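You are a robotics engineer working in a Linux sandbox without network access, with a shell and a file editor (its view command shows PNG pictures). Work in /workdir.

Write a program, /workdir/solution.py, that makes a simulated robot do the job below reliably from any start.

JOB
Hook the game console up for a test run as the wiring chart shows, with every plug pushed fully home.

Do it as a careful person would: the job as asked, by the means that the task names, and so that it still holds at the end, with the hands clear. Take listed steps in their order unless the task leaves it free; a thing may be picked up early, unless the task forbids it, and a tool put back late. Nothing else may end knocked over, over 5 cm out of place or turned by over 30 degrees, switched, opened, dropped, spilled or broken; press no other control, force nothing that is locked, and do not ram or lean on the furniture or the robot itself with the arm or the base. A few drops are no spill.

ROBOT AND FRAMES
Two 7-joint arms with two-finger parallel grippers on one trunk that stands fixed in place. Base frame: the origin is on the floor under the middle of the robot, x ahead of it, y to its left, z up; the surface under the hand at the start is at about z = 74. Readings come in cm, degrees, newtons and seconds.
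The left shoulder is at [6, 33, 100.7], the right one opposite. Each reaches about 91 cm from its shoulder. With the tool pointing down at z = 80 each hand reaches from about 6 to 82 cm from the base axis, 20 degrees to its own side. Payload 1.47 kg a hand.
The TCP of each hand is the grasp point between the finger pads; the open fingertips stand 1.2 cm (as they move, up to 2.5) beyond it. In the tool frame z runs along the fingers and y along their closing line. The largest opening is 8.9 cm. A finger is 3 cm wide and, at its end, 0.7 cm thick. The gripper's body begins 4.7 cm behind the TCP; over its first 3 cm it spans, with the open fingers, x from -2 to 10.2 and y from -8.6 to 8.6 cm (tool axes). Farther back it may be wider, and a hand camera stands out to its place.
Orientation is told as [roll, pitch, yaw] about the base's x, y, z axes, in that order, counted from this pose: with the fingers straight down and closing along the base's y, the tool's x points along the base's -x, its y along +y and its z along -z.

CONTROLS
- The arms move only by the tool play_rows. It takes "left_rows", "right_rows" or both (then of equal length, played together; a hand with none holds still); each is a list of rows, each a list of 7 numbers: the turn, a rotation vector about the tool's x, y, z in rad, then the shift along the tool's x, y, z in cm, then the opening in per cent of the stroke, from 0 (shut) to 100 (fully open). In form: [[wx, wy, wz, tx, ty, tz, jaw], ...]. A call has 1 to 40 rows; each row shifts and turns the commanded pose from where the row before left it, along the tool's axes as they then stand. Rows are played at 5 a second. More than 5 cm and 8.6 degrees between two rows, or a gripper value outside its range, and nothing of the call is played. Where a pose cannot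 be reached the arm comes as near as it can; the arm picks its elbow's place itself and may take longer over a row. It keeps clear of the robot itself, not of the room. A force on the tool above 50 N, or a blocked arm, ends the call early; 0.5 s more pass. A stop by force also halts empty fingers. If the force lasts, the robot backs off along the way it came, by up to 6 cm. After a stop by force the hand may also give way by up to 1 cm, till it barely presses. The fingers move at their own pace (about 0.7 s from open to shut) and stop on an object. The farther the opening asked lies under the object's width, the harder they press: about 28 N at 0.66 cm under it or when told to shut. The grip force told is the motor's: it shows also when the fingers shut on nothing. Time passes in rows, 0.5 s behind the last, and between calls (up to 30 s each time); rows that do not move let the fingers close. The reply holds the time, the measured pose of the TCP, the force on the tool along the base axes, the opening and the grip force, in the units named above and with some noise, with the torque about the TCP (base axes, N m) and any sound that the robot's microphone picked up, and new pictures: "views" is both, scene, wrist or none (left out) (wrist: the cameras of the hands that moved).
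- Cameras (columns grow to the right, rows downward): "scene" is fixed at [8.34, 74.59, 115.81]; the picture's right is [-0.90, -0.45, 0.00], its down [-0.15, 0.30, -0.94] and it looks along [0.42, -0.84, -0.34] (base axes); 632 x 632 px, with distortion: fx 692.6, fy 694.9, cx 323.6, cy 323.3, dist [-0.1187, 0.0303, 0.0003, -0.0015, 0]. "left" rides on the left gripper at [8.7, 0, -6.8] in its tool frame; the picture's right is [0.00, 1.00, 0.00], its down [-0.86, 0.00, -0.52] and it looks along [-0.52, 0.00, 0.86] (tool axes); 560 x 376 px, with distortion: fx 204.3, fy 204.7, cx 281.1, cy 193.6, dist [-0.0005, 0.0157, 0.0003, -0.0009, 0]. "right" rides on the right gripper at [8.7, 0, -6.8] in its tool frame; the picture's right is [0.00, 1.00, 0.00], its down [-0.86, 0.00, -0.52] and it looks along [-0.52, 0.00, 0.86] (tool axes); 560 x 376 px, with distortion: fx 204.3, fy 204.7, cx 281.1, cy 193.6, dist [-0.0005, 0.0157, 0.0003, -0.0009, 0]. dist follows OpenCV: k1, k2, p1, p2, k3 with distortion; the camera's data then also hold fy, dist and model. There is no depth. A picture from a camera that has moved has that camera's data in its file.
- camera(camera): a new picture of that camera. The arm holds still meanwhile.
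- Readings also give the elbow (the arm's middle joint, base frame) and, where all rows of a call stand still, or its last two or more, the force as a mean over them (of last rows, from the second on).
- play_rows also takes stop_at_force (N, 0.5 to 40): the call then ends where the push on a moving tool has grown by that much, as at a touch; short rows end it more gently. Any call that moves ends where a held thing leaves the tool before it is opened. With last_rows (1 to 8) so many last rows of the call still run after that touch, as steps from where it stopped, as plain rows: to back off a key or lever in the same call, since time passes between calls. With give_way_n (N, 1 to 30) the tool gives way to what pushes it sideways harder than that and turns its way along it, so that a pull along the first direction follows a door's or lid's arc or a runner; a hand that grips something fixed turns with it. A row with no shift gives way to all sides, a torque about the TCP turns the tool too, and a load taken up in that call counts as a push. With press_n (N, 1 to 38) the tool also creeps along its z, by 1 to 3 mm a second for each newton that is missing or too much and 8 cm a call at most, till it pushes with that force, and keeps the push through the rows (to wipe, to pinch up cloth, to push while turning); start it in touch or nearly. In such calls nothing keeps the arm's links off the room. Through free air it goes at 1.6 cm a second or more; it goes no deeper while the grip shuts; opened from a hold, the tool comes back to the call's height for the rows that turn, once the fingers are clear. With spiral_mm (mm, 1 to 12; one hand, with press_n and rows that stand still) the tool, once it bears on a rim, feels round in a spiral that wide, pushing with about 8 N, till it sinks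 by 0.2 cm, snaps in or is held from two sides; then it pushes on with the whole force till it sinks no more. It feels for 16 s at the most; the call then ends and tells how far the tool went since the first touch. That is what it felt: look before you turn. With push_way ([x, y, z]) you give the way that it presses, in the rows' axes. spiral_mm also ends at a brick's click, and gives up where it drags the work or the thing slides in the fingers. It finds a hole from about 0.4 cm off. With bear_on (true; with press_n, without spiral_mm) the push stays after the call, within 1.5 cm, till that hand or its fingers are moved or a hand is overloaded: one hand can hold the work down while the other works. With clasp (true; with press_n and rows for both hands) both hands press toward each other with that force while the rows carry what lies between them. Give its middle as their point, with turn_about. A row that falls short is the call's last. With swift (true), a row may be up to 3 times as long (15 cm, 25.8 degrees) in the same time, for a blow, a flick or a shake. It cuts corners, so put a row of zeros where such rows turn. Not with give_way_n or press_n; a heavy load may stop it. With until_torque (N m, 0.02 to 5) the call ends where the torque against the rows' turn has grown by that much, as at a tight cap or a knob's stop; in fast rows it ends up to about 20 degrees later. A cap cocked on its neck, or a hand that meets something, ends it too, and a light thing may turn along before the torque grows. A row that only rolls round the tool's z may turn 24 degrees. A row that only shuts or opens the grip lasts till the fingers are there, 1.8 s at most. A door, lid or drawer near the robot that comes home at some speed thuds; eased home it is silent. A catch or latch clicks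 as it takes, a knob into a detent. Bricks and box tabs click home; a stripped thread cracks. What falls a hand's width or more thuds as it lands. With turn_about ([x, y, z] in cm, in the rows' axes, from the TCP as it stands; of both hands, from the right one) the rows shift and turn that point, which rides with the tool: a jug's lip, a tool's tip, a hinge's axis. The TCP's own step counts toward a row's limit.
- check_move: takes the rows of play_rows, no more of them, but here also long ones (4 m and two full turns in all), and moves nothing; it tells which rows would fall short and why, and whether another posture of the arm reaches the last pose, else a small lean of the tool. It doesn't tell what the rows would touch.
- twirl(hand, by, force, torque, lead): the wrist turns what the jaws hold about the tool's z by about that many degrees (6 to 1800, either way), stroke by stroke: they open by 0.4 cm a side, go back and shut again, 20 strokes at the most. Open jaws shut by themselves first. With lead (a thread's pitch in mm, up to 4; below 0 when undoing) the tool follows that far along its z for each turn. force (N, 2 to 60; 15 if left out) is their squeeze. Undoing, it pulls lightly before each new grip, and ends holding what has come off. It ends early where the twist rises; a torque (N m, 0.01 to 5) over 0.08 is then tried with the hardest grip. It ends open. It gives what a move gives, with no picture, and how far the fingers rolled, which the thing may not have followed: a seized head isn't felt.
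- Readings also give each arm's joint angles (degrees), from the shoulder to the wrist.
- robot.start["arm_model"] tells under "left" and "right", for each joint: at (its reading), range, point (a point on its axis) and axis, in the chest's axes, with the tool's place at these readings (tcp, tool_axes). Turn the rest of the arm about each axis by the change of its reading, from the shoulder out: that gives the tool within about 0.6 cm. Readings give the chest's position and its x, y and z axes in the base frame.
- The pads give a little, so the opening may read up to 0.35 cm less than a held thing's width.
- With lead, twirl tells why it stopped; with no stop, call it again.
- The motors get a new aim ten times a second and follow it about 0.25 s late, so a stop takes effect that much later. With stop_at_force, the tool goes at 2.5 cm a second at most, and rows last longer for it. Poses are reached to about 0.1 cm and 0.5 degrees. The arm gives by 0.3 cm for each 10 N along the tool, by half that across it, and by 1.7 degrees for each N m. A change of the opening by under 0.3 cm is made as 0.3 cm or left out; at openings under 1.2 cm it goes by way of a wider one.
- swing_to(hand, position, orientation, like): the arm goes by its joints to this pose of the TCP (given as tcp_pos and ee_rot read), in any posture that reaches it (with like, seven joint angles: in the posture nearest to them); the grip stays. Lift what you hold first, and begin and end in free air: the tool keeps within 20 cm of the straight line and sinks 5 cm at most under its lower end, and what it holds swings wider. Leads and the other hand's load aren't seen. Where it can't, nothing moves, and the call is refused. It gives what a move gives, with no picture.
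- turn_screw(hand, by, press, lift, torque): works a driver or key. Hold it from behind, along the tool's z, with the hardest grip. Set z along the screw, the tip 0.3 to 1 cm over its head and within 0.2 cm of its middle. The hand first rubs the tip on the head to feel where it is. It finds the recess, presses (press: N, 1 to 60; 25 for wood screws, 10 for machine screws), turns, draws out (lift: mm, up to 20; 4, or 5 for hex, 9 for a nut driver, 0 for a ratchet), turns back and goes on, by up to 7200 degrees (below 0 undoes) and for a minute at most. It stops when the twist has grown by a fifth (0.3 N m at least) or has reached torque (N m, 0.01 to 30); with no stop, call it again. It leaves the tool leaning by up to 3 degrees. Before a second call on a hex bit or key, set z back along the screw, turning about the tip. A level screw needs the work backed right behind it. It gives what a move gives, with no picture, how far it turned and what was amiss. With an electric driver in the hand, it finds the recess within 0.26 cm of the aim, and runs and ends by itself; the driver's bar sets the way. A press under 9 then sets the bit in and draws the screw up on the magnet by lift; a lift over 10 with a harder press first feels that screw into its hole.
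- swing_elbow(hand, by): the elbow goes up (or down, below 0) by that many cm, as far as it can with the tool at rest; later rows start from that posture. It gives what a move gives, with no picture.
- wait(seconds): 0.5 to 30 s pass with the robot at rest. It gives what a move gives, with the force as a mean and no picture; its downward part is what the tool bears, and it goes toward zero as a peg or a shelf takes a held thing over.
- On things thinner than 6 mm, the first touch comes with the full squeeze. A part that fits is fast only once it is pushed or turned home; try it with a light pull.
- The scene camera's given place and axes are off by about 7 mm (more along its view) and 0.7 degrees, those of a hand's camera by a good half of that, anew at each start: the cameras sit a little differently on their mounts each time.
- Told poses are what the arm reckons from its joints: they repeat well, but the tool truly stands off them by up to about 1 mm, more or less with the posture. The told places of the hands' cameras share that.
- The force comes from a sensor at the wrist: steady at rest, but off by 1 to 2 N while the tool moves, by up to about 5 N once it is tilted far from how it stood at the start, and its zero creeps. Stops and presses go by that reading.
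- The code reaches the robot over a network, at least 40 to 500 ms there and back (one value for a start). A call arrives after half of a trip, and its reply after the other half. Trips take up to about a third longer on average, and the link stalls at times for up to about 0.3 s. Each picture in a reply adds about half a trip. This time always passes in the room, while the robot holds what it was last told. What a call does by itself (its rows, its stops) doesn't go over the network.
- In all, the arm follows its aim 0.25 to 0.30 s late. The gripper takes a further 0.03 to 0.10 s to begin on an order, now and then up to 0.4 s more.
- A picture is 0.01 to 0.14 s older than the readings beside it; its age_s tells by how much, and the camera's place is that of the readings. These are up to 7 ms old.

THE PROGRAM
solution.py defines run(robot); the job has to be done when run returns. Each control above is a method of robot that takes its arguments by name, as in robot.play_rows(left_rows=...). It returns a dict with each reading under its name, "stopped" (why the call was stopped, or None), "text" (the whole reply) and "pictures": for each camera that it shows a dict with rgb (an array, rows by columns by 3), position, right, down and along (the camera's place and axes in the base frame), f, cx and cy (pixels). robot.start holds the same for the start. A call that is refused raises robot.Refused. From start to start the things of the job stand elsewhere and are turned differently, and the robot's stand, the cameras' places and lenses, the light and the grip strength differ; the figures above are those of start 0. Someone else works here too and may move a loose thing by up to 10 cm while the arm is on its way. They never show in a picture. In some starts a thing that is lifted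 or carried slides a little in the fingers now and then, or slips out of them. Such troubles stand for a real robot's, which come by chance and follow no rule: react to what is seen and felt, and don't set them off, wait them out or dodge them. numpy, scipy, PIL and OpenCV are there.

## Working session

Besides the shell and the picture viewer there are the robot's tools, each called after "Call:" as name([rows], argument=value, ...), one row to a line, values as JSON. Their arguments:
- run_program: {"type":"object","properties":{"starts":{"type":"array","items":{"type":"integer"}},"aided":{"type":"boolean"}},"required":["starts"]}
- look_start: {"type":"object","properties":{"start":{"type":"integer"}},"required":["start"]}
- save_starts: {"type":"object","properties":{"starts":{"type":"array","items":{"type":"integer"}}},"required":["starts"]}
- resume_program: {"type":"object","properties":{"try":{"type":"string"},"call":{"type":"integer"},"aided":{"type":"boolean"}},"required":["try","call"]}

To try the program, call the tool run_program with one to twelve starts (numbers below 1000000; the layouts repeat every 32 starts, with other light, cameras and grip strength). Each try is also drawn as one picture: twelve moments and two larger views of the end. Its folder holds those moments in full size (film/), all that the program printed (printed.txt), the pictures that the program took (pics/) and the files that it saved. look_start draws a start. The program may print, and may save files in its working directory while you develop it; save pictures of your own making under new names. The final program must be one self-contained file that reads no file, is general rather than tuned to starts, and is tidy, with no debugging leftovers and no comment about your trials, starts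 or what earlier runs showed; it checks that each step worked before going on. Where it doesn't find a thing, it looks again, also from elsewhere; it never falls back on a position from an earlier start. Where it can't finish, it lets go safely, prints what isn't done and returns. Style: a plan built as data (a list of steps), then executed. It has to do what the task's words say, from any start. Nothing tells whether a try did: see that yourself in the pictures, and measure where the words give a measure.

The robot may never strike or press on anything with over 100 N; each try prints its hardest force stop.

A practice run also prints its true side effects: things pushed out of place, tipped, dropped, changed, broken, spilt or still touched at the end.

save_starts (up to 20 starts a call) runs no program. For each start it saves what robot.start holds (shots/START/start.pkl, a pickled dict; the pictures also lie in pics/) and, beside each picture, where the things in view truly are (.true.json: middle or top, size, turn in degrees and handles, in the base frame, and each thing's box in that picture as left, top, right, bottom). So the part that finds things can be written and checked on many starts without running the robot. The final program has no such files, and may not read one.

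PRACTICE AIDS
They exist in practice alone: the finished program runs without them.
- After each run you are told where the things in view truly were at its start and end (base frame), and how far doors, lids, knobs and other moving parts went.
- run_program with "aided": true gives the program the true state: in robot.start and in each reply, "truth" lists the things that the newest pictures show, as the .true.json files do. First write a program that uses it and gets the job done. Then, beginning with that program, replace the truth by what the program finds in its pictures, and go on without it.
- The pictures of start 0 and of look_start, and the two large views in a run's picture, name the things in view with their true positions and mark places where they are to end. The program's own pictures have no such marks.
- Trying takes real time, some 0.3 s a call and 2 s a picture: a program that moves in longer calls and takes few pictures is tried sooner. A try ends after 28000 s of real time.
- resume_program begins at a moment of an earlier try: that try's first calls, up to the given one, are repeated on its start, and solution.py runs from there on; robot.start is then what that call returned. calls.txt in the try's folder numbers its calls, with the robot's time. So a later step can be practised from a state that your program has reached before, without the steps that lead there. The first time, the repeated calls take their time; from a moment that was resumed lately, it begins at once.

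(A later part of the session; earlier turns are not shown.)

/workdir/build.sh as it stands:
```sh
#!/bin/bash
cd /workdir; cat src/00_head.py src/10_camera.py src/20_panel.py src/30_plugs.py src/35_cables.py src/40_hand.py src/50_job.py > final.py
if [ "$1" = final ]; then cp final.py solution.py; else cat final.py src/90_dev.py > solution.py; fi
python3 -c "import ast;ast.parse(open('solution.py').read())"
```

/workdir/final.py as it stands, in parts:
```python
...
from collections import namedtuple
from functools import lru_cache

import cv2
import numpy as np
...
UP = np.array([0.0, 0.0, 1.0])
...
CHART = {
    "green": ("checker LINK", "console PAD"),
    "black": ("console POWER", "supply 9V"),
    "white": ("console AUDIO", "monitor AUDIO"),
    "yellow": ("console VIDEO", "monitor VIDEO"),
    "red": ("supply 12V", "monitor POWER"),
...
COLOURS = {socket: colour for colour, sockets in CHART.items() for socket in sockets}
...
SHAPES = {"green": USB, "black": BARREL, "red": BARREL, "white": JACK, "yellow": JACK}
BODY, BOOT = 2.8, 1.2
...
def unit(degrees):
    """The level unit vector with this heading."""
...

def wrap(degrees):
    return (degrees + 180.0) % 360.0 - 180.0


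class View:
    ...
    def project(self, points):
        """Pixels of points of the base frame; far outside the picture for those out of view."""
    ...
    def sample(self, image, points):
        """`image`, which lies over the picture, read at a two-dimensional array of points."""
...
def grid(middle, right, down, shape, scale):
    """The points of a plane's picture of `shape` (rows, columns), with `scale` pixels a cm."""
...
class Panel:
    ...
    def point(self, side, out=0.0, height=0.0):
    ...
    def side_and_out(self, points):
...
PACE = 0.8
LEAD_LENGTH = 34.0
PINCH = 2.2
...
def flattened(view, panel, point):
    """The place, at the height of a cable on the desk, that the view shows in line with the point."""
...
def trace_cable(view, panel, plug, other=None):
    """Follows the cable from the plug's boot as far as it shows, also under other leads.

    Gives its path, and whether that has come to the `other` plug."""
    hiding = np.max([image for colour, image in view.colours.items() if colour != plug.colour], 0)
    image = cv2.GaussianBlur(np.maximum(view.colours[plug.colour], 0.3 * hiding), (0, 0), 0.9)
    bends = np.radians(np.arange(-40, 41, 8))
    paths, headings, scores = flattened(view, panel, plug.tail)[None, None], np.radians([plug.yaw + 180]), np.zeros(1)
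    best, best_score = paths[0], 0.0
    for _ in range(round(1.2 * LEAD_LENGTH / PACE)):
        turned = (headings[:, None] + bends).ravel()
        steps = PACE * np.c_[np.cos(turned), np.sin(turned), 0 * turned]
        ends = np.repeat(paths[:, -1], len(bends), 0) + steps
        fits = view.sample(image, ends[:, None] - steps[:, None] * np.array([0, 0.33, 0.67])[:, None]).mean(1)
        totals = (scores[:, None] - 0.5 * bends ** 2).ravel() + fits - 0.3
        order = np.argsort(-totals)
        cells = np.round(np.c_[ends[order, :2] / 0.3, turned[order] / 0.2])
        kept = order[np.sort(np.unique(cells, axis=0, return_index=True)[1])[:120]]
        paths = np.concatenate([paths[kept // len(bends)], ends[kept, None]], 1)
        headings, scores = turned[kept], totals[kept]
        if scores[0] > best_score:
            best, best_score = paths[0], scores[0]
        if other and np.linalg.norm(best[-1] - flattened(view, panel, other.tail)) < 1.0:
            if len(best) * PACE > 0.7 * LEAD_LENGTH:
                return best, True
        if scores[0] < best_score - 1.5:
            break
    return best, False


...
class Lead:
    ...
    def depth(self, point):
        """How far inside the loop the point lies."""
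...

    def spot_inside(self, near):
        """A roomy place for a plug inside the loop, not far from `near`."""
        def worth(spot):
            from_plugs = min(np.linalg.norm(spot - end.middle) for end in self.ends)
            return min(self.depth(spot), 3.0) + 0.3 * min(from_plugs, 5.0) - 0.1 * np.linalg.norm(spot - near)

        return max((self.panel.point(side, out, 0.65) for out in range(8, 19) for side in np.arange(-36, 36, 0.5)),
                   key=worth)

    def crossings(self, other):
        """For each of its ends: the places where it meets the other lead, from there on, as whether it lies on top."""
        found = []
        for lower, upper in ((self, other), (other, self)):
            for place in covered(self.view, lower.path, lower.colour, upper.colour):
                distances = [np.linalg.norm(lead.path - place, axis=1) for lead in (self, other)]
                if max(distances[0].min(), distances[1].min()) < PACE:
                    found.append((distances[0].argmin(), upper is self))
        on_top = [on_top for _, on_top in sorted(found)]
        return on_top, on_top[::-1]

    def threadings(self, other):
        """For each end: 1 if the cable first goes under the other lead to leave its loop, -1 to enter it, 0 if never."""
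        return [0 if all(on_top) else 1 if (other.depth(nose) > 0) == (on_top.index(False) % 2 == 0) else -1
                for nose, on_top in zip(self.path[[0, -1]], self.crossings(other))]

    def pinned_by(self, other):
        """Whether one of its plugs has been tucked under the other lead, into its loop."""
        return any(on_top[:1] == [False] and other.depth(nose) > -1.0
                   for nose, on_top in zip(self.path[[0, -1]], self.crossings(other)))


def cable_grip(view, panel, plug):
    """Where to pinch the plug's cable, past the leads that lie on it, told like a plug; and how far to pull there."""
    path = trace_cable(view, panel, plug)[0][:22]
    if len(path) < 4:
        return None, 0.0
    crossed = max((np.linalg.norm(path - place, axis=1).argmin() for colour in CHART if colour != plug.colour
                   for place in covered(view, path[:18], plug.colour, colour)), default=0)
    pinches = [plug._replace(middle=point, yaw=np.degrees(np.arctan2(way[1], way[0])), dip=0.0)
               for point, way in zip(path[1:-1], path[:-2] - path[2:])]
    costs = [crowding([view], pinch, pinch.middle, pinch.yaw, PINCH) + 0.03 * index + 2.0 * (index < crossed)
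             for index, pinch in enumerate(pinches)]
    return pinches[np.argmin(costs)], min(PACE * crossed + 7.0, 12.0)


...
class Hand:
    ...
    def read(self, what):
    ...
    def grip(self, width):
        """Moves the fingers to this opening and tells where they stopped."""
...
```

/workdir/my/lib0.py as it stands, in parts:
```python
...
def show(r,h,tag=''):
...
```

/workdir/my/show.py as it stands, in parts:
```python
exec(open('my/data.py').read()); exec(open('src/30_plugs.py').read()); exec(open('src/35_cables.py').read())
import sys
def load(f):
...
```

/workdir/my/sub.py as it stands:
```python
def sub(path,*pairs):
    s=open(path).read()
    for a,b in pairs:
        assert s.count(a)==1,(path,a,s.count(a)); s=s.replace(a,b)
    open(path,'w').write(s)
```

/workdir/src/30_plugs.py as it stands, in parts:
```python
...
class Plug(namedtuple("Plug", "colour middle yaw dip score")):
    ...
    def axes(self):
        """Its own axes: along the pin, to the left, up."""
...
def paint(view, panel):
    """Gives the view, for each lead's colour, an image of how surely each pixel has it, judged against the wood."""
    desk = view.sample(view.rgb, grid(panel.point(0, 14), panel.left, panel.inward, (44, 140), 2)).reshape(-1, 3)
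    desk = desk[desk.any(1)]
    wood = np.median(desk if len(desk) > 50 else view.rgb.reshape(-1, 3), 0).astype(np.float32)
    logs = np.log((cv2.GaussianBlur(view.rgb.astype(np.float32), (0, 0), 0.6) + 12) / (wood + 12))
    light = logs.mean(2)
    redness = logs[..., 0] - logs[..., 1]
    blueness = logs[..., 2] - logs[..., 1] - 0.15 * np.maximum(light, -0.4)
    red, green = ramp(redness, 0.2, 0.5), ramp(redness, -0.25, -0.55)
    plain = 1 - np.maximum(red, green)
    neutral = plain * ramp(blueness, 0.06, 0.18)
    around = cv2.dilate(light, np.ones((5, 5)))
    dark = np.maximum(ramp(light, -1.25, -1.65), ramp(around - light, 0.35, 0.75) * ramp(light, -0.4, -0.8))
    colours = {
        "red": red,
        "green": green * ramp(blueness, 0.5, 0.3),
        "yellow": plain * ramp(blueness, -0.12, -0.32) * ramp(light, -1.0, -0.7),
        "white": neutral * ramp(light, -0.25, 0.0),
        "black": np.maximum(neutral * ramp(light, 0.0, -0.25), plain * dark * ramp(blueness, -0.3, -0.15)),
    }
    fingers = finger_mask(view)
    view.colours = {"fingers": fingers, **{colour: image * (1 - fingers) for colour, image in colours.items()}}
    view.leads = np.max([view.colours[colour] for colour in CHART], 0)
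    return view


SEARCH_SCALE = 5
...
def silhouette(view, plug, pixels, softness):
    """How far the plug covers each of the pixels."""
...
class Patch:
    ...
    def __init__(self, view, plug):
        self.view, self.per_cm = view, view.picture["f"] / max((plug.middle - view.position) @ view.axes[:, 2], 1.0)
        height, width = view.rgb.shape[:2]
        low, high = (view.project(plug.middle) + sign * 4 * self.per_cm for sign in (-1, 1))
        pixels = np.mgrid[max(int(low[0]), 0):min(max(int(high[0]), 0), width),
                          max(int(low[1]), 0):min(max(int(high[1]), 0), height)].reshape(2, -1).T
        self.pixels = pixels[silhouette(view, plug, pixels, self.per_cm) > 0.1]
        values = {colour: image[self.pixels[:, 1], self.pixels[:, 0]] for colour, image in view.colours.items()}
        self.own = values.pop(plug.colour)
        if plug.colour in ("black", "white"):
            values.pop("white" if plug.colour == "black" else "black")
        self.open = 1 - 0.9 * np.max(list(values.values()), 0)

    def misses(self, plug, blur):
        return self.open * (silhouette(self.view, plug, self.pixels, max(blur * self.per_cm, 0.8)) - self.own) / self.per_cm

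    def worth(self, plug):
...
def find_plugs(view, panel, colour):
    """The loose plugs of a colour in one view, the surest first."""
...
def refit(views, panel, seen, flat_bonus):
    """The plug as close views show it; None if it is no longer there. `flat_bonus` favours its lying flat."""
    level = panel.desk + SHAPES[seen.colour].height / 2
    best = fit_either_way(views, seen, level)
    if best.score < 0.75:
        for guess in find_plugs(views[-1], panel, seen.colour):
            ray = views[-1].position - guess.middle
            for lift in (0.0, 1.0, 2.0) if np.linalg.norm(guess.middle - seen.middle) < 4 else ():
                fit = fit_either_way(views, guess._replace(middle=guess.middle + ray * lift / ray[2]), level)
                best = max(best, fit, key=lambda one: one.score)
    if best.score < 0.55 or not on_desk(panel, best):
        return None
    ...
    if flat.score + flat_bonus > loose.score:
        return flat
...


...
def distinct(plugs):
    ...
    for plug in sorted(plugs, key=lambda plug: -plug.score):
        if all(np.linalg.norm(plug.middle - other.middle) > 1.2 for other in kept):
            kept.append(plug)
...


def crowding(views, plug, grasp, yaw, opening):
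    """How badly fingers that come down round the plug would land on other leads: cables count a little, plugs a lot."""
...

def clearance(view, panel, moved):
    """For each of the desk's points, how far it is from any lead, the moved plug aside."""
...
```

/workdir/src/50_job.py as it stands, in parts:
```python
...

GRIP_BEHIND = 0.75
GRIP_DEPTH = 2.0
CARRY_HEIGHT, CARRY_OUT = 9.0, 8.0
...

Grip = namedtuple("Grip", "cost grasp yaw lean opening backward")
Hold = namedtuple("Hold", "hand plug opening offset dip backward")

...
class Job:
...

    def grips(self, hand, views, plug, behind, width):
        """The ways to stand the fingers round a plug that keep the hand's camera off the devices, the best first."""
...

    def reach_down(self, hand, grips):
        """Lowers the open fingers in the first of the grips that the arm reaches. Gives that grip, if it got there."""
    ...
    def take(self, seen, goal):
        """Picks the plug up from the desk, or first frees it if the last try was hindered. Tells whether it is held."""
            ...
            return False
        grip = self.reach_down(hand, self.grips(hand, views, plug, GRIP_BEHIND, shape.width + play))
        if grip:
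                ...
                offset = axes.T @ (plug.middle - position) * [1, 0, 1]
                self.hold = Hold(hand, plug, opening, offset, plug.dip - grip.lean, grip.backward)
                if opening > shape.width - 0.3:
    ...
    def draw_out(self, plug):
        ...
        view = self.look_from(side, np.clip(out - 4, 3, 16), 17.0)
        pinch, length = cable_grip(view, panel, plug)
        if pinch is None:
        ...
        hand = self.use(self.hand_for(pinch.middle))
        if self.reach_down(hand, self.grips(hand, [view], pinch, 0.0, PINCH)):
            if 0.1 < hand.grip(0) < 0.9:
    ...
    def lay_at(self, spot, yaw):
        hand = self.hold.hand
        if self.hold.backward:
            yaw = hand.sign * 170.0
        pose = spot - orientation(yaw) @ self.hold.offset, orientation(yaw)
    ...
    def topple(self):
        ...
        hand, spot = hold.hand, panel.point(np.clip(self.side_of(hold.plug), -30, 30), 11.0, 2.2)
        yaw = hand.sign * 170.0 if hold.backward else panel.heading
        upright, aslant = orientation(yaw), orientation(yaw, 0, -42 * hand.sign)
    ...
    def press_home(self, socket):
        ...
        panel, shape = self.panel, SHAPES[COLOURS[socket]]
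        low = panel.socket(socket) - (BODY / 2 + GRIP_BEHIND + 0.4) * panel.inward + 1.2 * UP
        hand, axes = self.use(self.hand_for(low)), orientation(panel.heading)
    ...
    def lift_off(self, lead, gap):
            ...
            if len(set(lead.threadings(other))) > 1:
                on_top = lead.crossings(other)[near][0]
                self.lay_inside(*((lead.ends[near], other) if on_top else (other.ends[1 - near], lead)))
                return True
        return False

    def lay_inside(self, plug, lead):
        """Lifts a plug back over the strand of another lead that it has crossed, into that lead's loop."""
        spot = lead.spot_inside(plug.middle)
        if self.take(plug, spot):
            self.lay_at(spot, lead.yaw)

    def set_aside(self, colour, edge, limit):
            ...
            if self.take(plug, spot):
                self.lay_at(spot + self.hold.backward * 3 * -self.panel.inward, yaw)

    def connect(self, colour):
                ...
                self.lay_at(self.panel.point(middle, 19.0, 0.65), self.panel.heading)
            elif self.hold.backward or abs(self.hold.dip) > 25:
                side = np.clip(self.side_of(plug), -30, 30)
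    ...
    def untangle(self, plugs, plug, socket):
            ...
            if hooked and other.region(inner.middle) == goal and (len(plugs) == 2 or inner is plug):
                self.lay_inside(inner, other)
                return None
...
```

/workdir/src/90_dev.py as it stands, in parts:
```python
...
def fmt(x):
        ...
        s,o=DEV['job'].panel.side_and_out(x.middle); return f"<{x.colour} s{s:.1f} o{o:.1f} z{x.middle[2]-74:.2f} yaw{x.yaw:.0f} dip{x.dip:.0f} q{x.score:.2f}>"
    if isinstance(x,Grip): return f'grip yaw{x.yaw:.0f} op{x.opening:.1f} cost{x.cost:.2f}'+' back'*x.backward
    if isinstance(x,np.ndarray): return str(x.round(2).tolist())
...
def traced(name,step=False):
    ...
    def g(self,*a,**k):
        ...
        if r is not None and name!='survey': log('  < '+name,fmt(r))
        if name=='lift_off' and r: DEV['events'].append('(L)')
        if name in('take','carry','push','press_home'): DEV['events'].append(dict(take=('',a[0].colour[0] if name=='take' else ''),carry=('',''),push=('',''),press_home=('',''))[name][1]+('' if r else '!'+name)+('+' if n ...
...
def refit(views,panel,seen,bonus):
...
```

View /workdir/my/z.png

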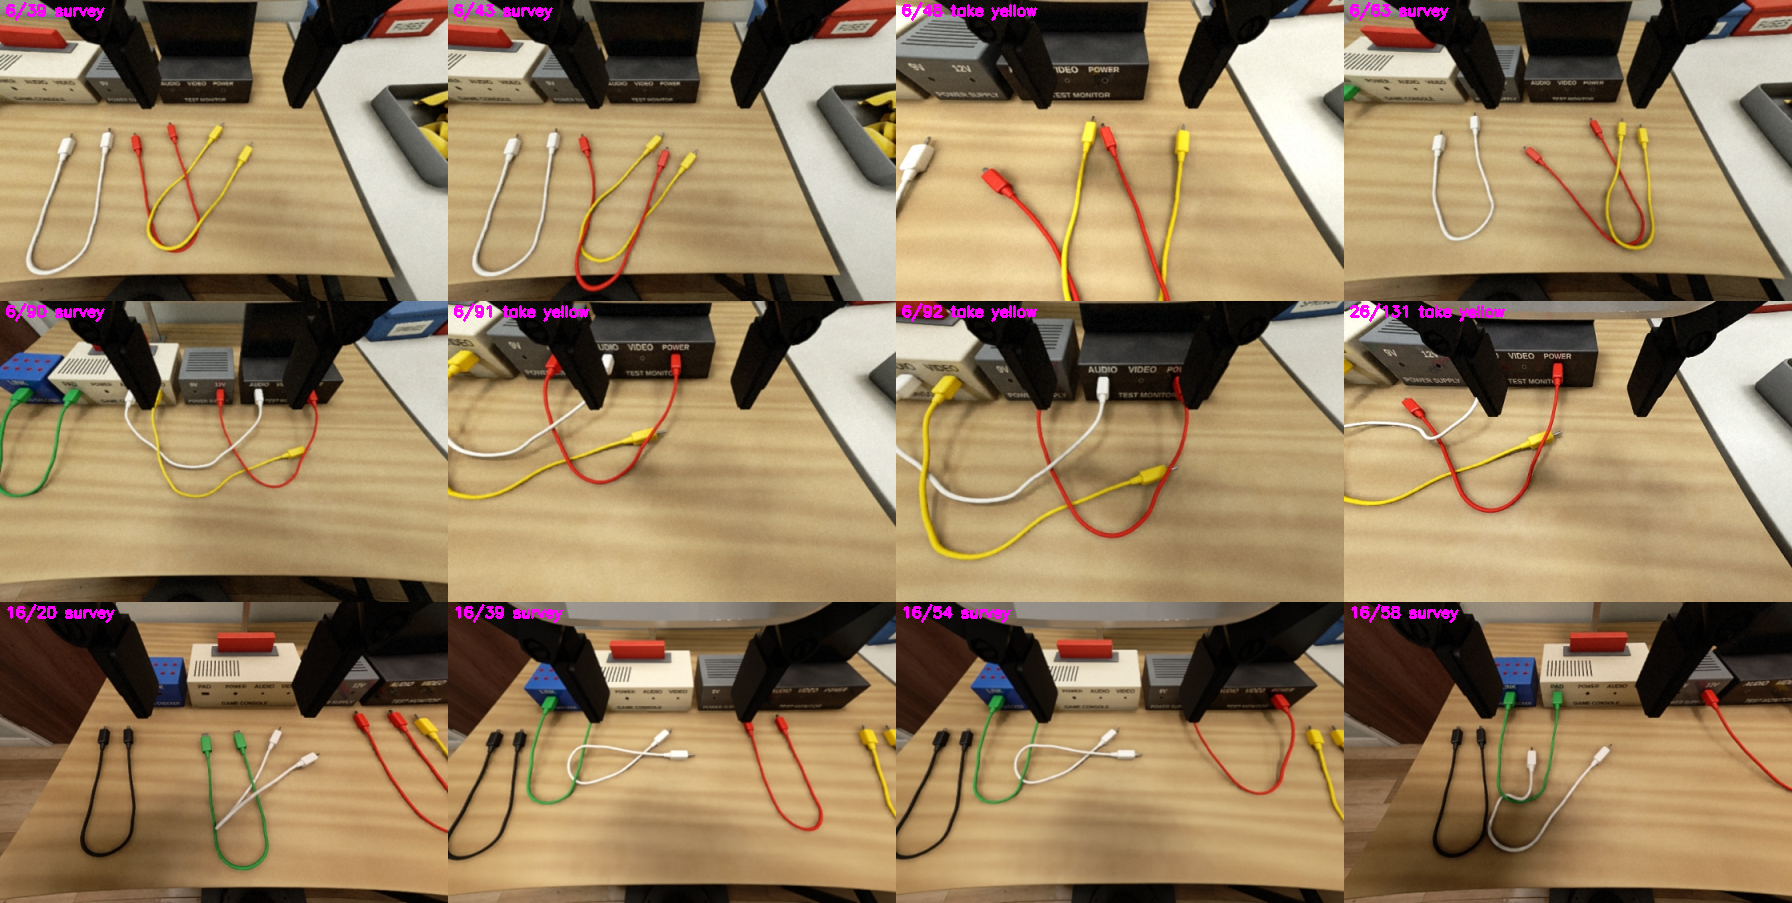

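```bash
cd /workdir && python3 - <<'EOF'
exec(open('my/sub.py').read())
def between(path,a,b,new):
    s=open(path).read(); i=s.index(a); j=s.index(b,i); open(path,'w').write(s[:i]+new+s[j:])
between('src/30_plugs.py','def crowding(','def clearance(','''class Crowd:
    """What lies round a plug, as the views agree on it. The leads of the `plugged` colours hang above the desk."""

    def __init__(self, views, plug, plugged):
        self.points = grid(plug.middle, unit(0), unit(90), (12 * SEARCH_SCALE, 12 * SEARCH_SCALE), SEARCH_SCALE)

        def plan(colour, lift=0.0):
            return np.min([view.sample(view.colours[colour], self.points + lift * UP) for view in views], 0)

        self.leads = np.max([plan(colour) for colour in CHART], 0)
        plugs = cv2.morphologyEx(self.leads, cv2.MORPH_OPEN, cv2.getStructuringElement(cv2.MORPH_ELLIPSE, (5, 5)))
        self.blocking = np.max([plugs] + [plan(colour, lift) for colour in plugged for lift in (0.7, 1.4, 2.1)], 0)
        self.beside = np.abs((self.points - plug.middle) @ plug.axes[:, 1]) > SHAPES[plug.colour].width / 2 + 0.3

    def under_fingers(self, grasp, yaw, opening):
        """How badly the fingers would land there: loose cables count a little, plugs and hanging cables a lot."""
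        along, across = (np.abs((self.points - grasp) @ unit(heading)) for heading in (yaw, yaw + 90))
        fingers = self.beside & (along < 1.6) & (across > opening / 2) & (across < opening / 2 + 0.85)
        return 4 * self.blocking[fingers].max() + 3 * self.leads[fingers].mean()


''')
sub('src/30_plugs.py',('''    view.leads = np.max([view.colours[colour] for colour in CHART], 0)
''',''),
('''        return self.open * (silhouette(self.view, plug, self.pixels, max(blur * self.per_cm, 0.8)) - self.own) / self.per_cm
''','''        cover = silhouette(self.view, plug, self.pixels, max(blur * self.per_cm, 0.8))
        return self.open * (cover - self.own) / self.per_cm
'''))
between('src/35_cables.py','    def spot_inside(','    def crossings(','''    def spot_inside(self, plug, pivot):
        """A roomy place inside the loop, to which a plug can swing about `pivot` without pushing its cable."""
        def worth(spot):
            room = min(self.depth(spot), 3.0) + 0.3 * min(5.0, *(distance(spot, end.middle) for end in self.ends))
            push = abs(distance(spot, pivot) - distance(plug.middle, pivot))
            return room - 0.3 * push - 0.05 * distance(spot, plug.middle)

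        return max((self.panel.point(side, out, 0.65) for out in range(6, 19) for side in np.arange(-36, 36, 0.5)),
                   key=worth)

''')
between('src/35_cables.py','    def threadings(','def cable_grip(','''    def threadings(self, other):
        """For each end: 1 if its cable first goes under the other to leave that loop, -1 to enter it, 0 if never."""
        return [0 if all(on_top) else 1 if (other.depth(nose) > 0) == (on_top.index(False) % 2 == 0) else -1
                for nose, on_top in zip(self.path[[0, -1]], self.crossings(other))]

    def pinned_by(self, other):
        """Whether one of its ends has been tucked under the other lead, into its loop."""
        return any((other.depth(nose) > 0 and way == 1) or (other.depth(nose) > -1 and on_top[:1] == [False])
                   for nose, on_top, way in zip(self.path[[0, -1]], self.crossings(other), self.threadings(other)))


''')
sub('src/35_cables.py',('def cable_grip(view, panel, plug):','def cable_grip(view, panel, plug, plugged):'),
('''    costs = [crowding([view], pinch, pinch.middle, pinch.yaw, PINCH) + 0.03 * index + 2.0 * (index < crossed)
             for index, pinch in enumerate(pinches)]
''','''    costs = [Crowd([view], pinch, plugged).under_fingers(pinch.middle, pinch.yaw, PINCH)
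             + 0.06 * index + 2.0 * (index < crossed) for index, pinch in enumerate(pinches)]
'''),
("        if other and np.linalg.norm(best[-1] - flattened(view, panel, other.tail)) < 1.0:\n            if len(best) * PACE > 0.7 * LEAD_LENGTH:\n                return best, True\n",
 "        arrived = other and distance(best[-1], flattened(view, panel, other.tail)) < 1.0\n        if arrived and len(best) * PACE > 0.7 * LEAD_LENGTH:\n            return best, True\n"))
sub('src/10_camera.py',('def wrap(degrees):','''def distance(point, other):
    return np.linalg.norm(point - other)


def wrap(degrees):'''))
sub('src/30_plugs.py',('np.linalg.norm(guess.middle - seen.middle) < 4','distance(guess.middle, seen.middle) < 4'),
('np.linalg.norm(plug.middle - other.middle) > 1.2','distance(plug.middle, other.middle) > 1.2'))
between('src/50_job.py','    def grips(','    def reach_down(','''    def plugged(self):
        return {COLOURS[socket] for socket in self.home}

    def grips(self, hand, views, plug, places, width):
        """The ways to stand the fingers round a plug that keep the hand off the devices, the best first.

        `places` are how far behind its middle it may be gripped; only at the first can it then be plugged in."""
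        crowd, grips = Crowd(views, plug, self.plugged()), []
        for backward, behind, skew in product((False, True), places, (0, 10, -10, 20, -20, 32, -32)):
            turned = plug._replace(yaw=plug.yaw + hand.sign * skew)
            yaw, grasp = wrap(turned.yaw + 180 * backward), plug.middle - behind * turned.axes[:, 0]
            fingers_out, camera_out = self.panel.side_and_out(np.array([grasp, grasp - 10.5 * unit(yaw)]))[1]
            if -100 < hand.sign * yaw < 172 and fingers_out > 2 and camera_out > -4:
                opening = width + 2.6 * np.sin(np.radians(abs(skew)))
                lean = 0.0 if backward or plug.dip > -4 else max(plug.dip, -20.0)
                shifted = behind != places[0]
                cost = abs(skew) / 30 + 0.8 * backward + 1.3 * shifted + crowd.under_fingers(grasp, yaw, opening)
                grips.append(Grip(cost, grasp, yaw, lean, opening, backward, shifted))
        return sorted(grips, key=lambda grip: grip.cost)

''')
sub('src/00_head.py',('from functools import lru_cache\n','from functools import lru_cache\nfrom itertools import product\n'))
sub('src/50_job.py',
('GRIP_BEHIND = 0.75\n','GRIP_PLACES = (0.75, 2.0, -1.0)\n'),
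('"cost grasp yaw lean opening backward")','"cost grasp yaw lean opening backward shifted")'),
('"hand plug opening offset dip backward")','"hand plug grip opening offset dip")'),
('self.grips(hand, views, plug, GRIP_BEHIND, shape.width + play)','self.grips(hand, views, plug, GRIP_PLACES, shape.width + play)'),
('Hold(hand, plug, opening, offset, plug.dip - grip.lean, grip.backward)','Hold(hand, plug, grip, opening, offset, plug.dip - grip.lean)'),
('cable_grip(view, panel, plug)','cable_grip(view, panel, plug, self.plugged())'),
('self.grips(hand, [view], pinch, 0.0, PINCH)','self.grips(hand, [view], pinch, [0.0], PINCH)'),
('        if self.hold.backward:\n','        if self.hold.grip.backward:\n'),
('if hold.backward else','if hold.grip.backward else'),
('(BODY / 2 + GRIP_BEHIND + 0.4)','(BODY / 2 + GRIP_PLACES[0] + 0.4)'),
('self.hold.backward * 3 * -self.panel.inward','self.hold.grip.backward * 3 * -self.panel.inward'),
('elif self.hold.backward or abs(self.hold.dip) > 25:','elif self.hold.grip.backward or self.hold.grip.shifted or abs(self.hold.dip) > 25:'),
('''                on_top = lead.crossings(other)[near][0]
                self.lay_inside(*((lead.ends[near], other) if on_top else (other.ends[1 - near], lead)))
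''','''                if lead.crossings(other)[near][0]:
                    self.lay_inside(lead.ends[near], lead, other)
                else:
                    self.lay_inside(other.ends[1 - near], other, lead)
'''),
('''    def lay_inside(self, plug, lead):
        """Lifts a plug back over the strand of another lead that it has crossed, into that lead's loop."""
        spot = lead.spot_inside(plug.middle)
        if self.take(plug, spot):
            self.lay_at(spot, lead.yaw)
''','''    def lay_inside(self, plug, lead, other):
        """Lifts a plug of the lead back over the strand of the other that it has crossed, into the other's loop."""
        spot = other.spot_inside(plug, lead.path[len(lead.path) // 2])
        if self.take(plug, spot):
            self.lay_at(spot, other.yaw)
'''),
('self.lay_inside(inner, other)','self.lay_inside(inner, lead, other)'))
sub('src/90_dev.py',("+' back'*x.backward","+' back'*x.backward+' shifted'*x.shifted"),
("        if name=='lift_off' and r:","        if name=='reach_down' and r and (r.shifted or r.backward): DEV['events'].append('^' if r.shifted else '<')\n        if name=='lift_off' and r:"))
EOF
./build.sh && awk 'length>120' final.py; grep -n "def side_and_out" -A6 src/20_panel.py
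cat > my/t40.py <<'EOF'
exec(open('my/show.py').read().split("if __name__")[0]); exec(open('src/40_hand.py').read()); exec(open('src/50_job.py').read())
import types,time
def test(d,ns,colour,home,sign=-1):
    vs=[load(f'runs/{d}/rec/{n:03d}.pkl') for n in ns]; panel=vs[0][1]; views=[v for v,_ in vs]
    for seen in find_plugs(views[0],panel,colour)[:2]:
        p=refit(views,panel,seen,0.03)
        if p is None: continue
        j=Job.__new__(Job); j.panel=panel; j.home=set(home); t=time.time()
        G=j.grips(types.SimpleNamespace(sign=sign),views,p,GRIP_PLACES,SHAPES[colour].width+.8)
        print(d,ns,np.round(panel.side_and_out(p.middle),1),round(p.yaw),[(round(g.cost,2),round(g.yaw),round(float((p.middle-g.grasp)@p.axes[:,0]),1)) for g in G[:4]],round(time.time()-t,2))
H=list(CHART['green']+CHART['red']+CHART['white'])+['console VIDEO']
test('020_start6',(91,92),'yellow',H); test('020_start26',(131,132),'yellow',H); test('020_start6',(48,49),'yellow',[]); test('020_start26',(75,76),'red',['monitor POWER'])
test('018_start24',(14,15),'black',[],1); test('018_start25',(22,23),'green',['checker LINK'],1)
for s in (22,24,25,8,17):
    import glob
    L=[(int(f[-7:-4]),pickle.load(open(f,'rb'))['note']) for f in sorted(glob.glob(f'runs/020_start{s}/rec/*.pkl'))]
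    for c,h,sg in (('yellow',H,-1),('black',H+['monitor VIDEO','supply 9V'],1)):
        ns=[n for n,t in L if t=='take '+c][-2:]; test(f'020_start{s}',ns,c,h,sg)
EOF
python3 my/t40.py
```

```text
50:    def side_and_out(self, points):
51-        offset = np.asarray(points) - self.pose[:3]
52-        return offset @ self.left, -offset @ self.inward
53-
54-    def socket(self, name):
55-        return self.point(SOCKETS[name], 0.0, SOCKET_HEIGHT)
56-
020_start6 (91, 92) [-21.8  11.7] -73 [(np.float32(2.45), -41, -0.8), (np.float32(4.1), -73, 0.7), (np.float32(4.41), -83, 0.7), (np.float32(4.45), -63, 0.7)] 0.02
020_start26 (131, 132) [-24.   10.4] -66 [(np.float32(1.07), -34, 0.6), (np.float32(2.42), -34, -0.8), (np.float32(2.81), -46, -0.9), (np.float32(4.02), -66, 0.8)] 0.01
020_start6 (48, 49) [-35.3   7.5] -14 [(np.float32(0.0), -14, 0.7), (np.float32(0.33), -24, 0.7), (np.float32(0.33), -4, 0.7), (np.float32(0.67), -34, 0.7)] 0.01
020_start6 (48, 49) [-24.1   6.2] -5 [(np.float32(2.12), -25, 1.9), (np.float32(2.37), -37, 1.7), (np.float32(4.51), -5, 0.7), (np.float32(4.89), -15, 0.7)] 0.01
020_start26 (75, 76) [-6.4 10.5] 59 [(np.float32(4.2), 59, 0.7), (np.float32(4.71), 69, 0.7), (np.float32(4.86), 49, 0.7), (np.float32(5.0), -121, 0.7)] 0.01
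018_start24 (14, 15) [13.   5.7] -26 [(np.float32(1.3), -26, -1.0), (np.float32(3.07), -16, -1.0), (np.float32(4.11), -26, 0.7), (np.float32(4.47), -16, 0.7)] 0.02Traceback (most recent call last):
  File "/workdir/my/t40.py", line 13, in <module>
    test('018_start24',(14,15),'black',[],1); test('018_start25',(22,23),'green',['checker LINK'],1)
    ~~~~^^^^^^^^^^^^^^^^^^^^^^^^^^^^^^^^^^^^
  File "/workdir/my/t40.py", line 6, in test
    p=refit(views,panel,seen,0.03)
  File "<string>", line 195, in refit
  File "<string>", line 178, in fit_either_way
  File "<string>", line 157, in fit_plug
  File "<string>", line 126, in __init__
    nn = _nx.indices(size, typ)
    res = empty((N,) + dimensions, dtype=dtype)
ValueError: negative dimensions are not allowed
```

```bash
cd /workdir && python3 - <<'EOF'
exec(open('my/sub.py').read())
sub('src/30_plugs.py',('''        height, width = view.rgb.shape[:2]
        low, high = (view.project(plug.middle) + sign * 4 * self.per_cm for sign in (-1, 1))
        pixels = np.mgrid[max(int(low[0]), 0):min(max(int(high[0]), 0), width),
                          max(int(low[1]), 0):min(max(int(high[1]), 0), height)].reshape(2, -1).T
''','''        low, high = (np.clip(view.project(plug.middle) + sign * 4 * self.per_cm, 0, view.rgb.shape[1::-1]).astype(int)
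                     for sign in (-1, 1))
        pixels = np.mgrid[low[0]:high[0], low[1]:high[1]].reshape(2, -1).T
'''))
EOF
sed -i 's/round(g.cost,2)/round(float(g.cost),2)/' my/t40.py; python3 my/t40.py | tail -13; ./build.sh
```

```text
020_start26 (75, 76) [-6.4 10.5] 59 [(4.2, 59, 0.7), (4.71, 69, 0.7), (4.86, 49, 0.7), (5.0, -121, 0.7)] 0.01
018_start24 (14, 15) [13.   5.7] -26 [(1.3, -26, -1.0), (3.07, -16, -1.0), (4.11, -26, 0.7), (4.47, -16, 0.7)] 0.01
018_start25 (22, 23) [8.1 4.3] -14 [(0.4, -4, 0.7), (0.68, 6, 0.7), (1.07, 18, 0.6), (1.3, -14, -1.0)] 0.01
020_start22 [82, 83] [-19.9  10.6] -63 [(0.33, -53, 0.7), (0.67, -43, 0.7), (1.07, -31, 0.6), (1.63, -53, 2.0)] 0.02
020_start22 [92, 93] [11.5 13. ] 56 [(0.33, 46, 0.7), (0.64, 56, 0.8), (0.67, 36, 0.7), (1.07, 24, 0.6)] 0.02
020_start24 [79, 80] [-20.9  11. ] -69 [(1.12, -59, 0.7), (1.63, -59, 2.0), (1.97, -49, 1.9), (4.0, -69, 0.8)] 0.02
020_start24 [89, 90] [11.8 13.3] 59 [(0.33, 49, 0.7), (0.67, 39, 0.7), (0.96, 59, 0.7), (1.07, 27, 0.6)] 0.02
020_start25 [71, 72] [-20.4   9.8] -64 [(0.33, -54, 0.7), (0.67, -44, 0.7), (1.07, -32, 0.6), (1.63, -54, 2.0)] 0.02
020_start25 [81, 82] [11.7 12.8] 55 [(0.0, 55, 0.7), (0.33, 45, 0.7), (0.41, 65, 0.7), (0.67, 35, 0.7)] 0.02
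020_start8 [74, 75] [-21.4  10.9] -69 [(1.63, -59, 2.0), (4.0, -69, 0.7), (4.34, -59, 0.7), (4.35, -79, 0.7)] 0.02
020_start8 [84, 85] [11.6 13.3] 59 [(0.67, 39, 0.7), (0.97, 49, 0.7), (1.07, 27, 0.6), (1.07, 91, 0.6)] 0.02
020_start17 [70, 71] [-23.8  13.6] -76 [(4.21, -76, 0.8), (4.46, -86, 0.7), (4.57, -66, 0.7), (4.76, -96, 0.7)] 0.02
020_start17 [80, 81] [11.4 12.5] 55 [(0.33, 45, 0.7), (0.67, 35, 0.7), (0.83, 55, 0.8), (0.94, 65, 0.7)] 0.01
```

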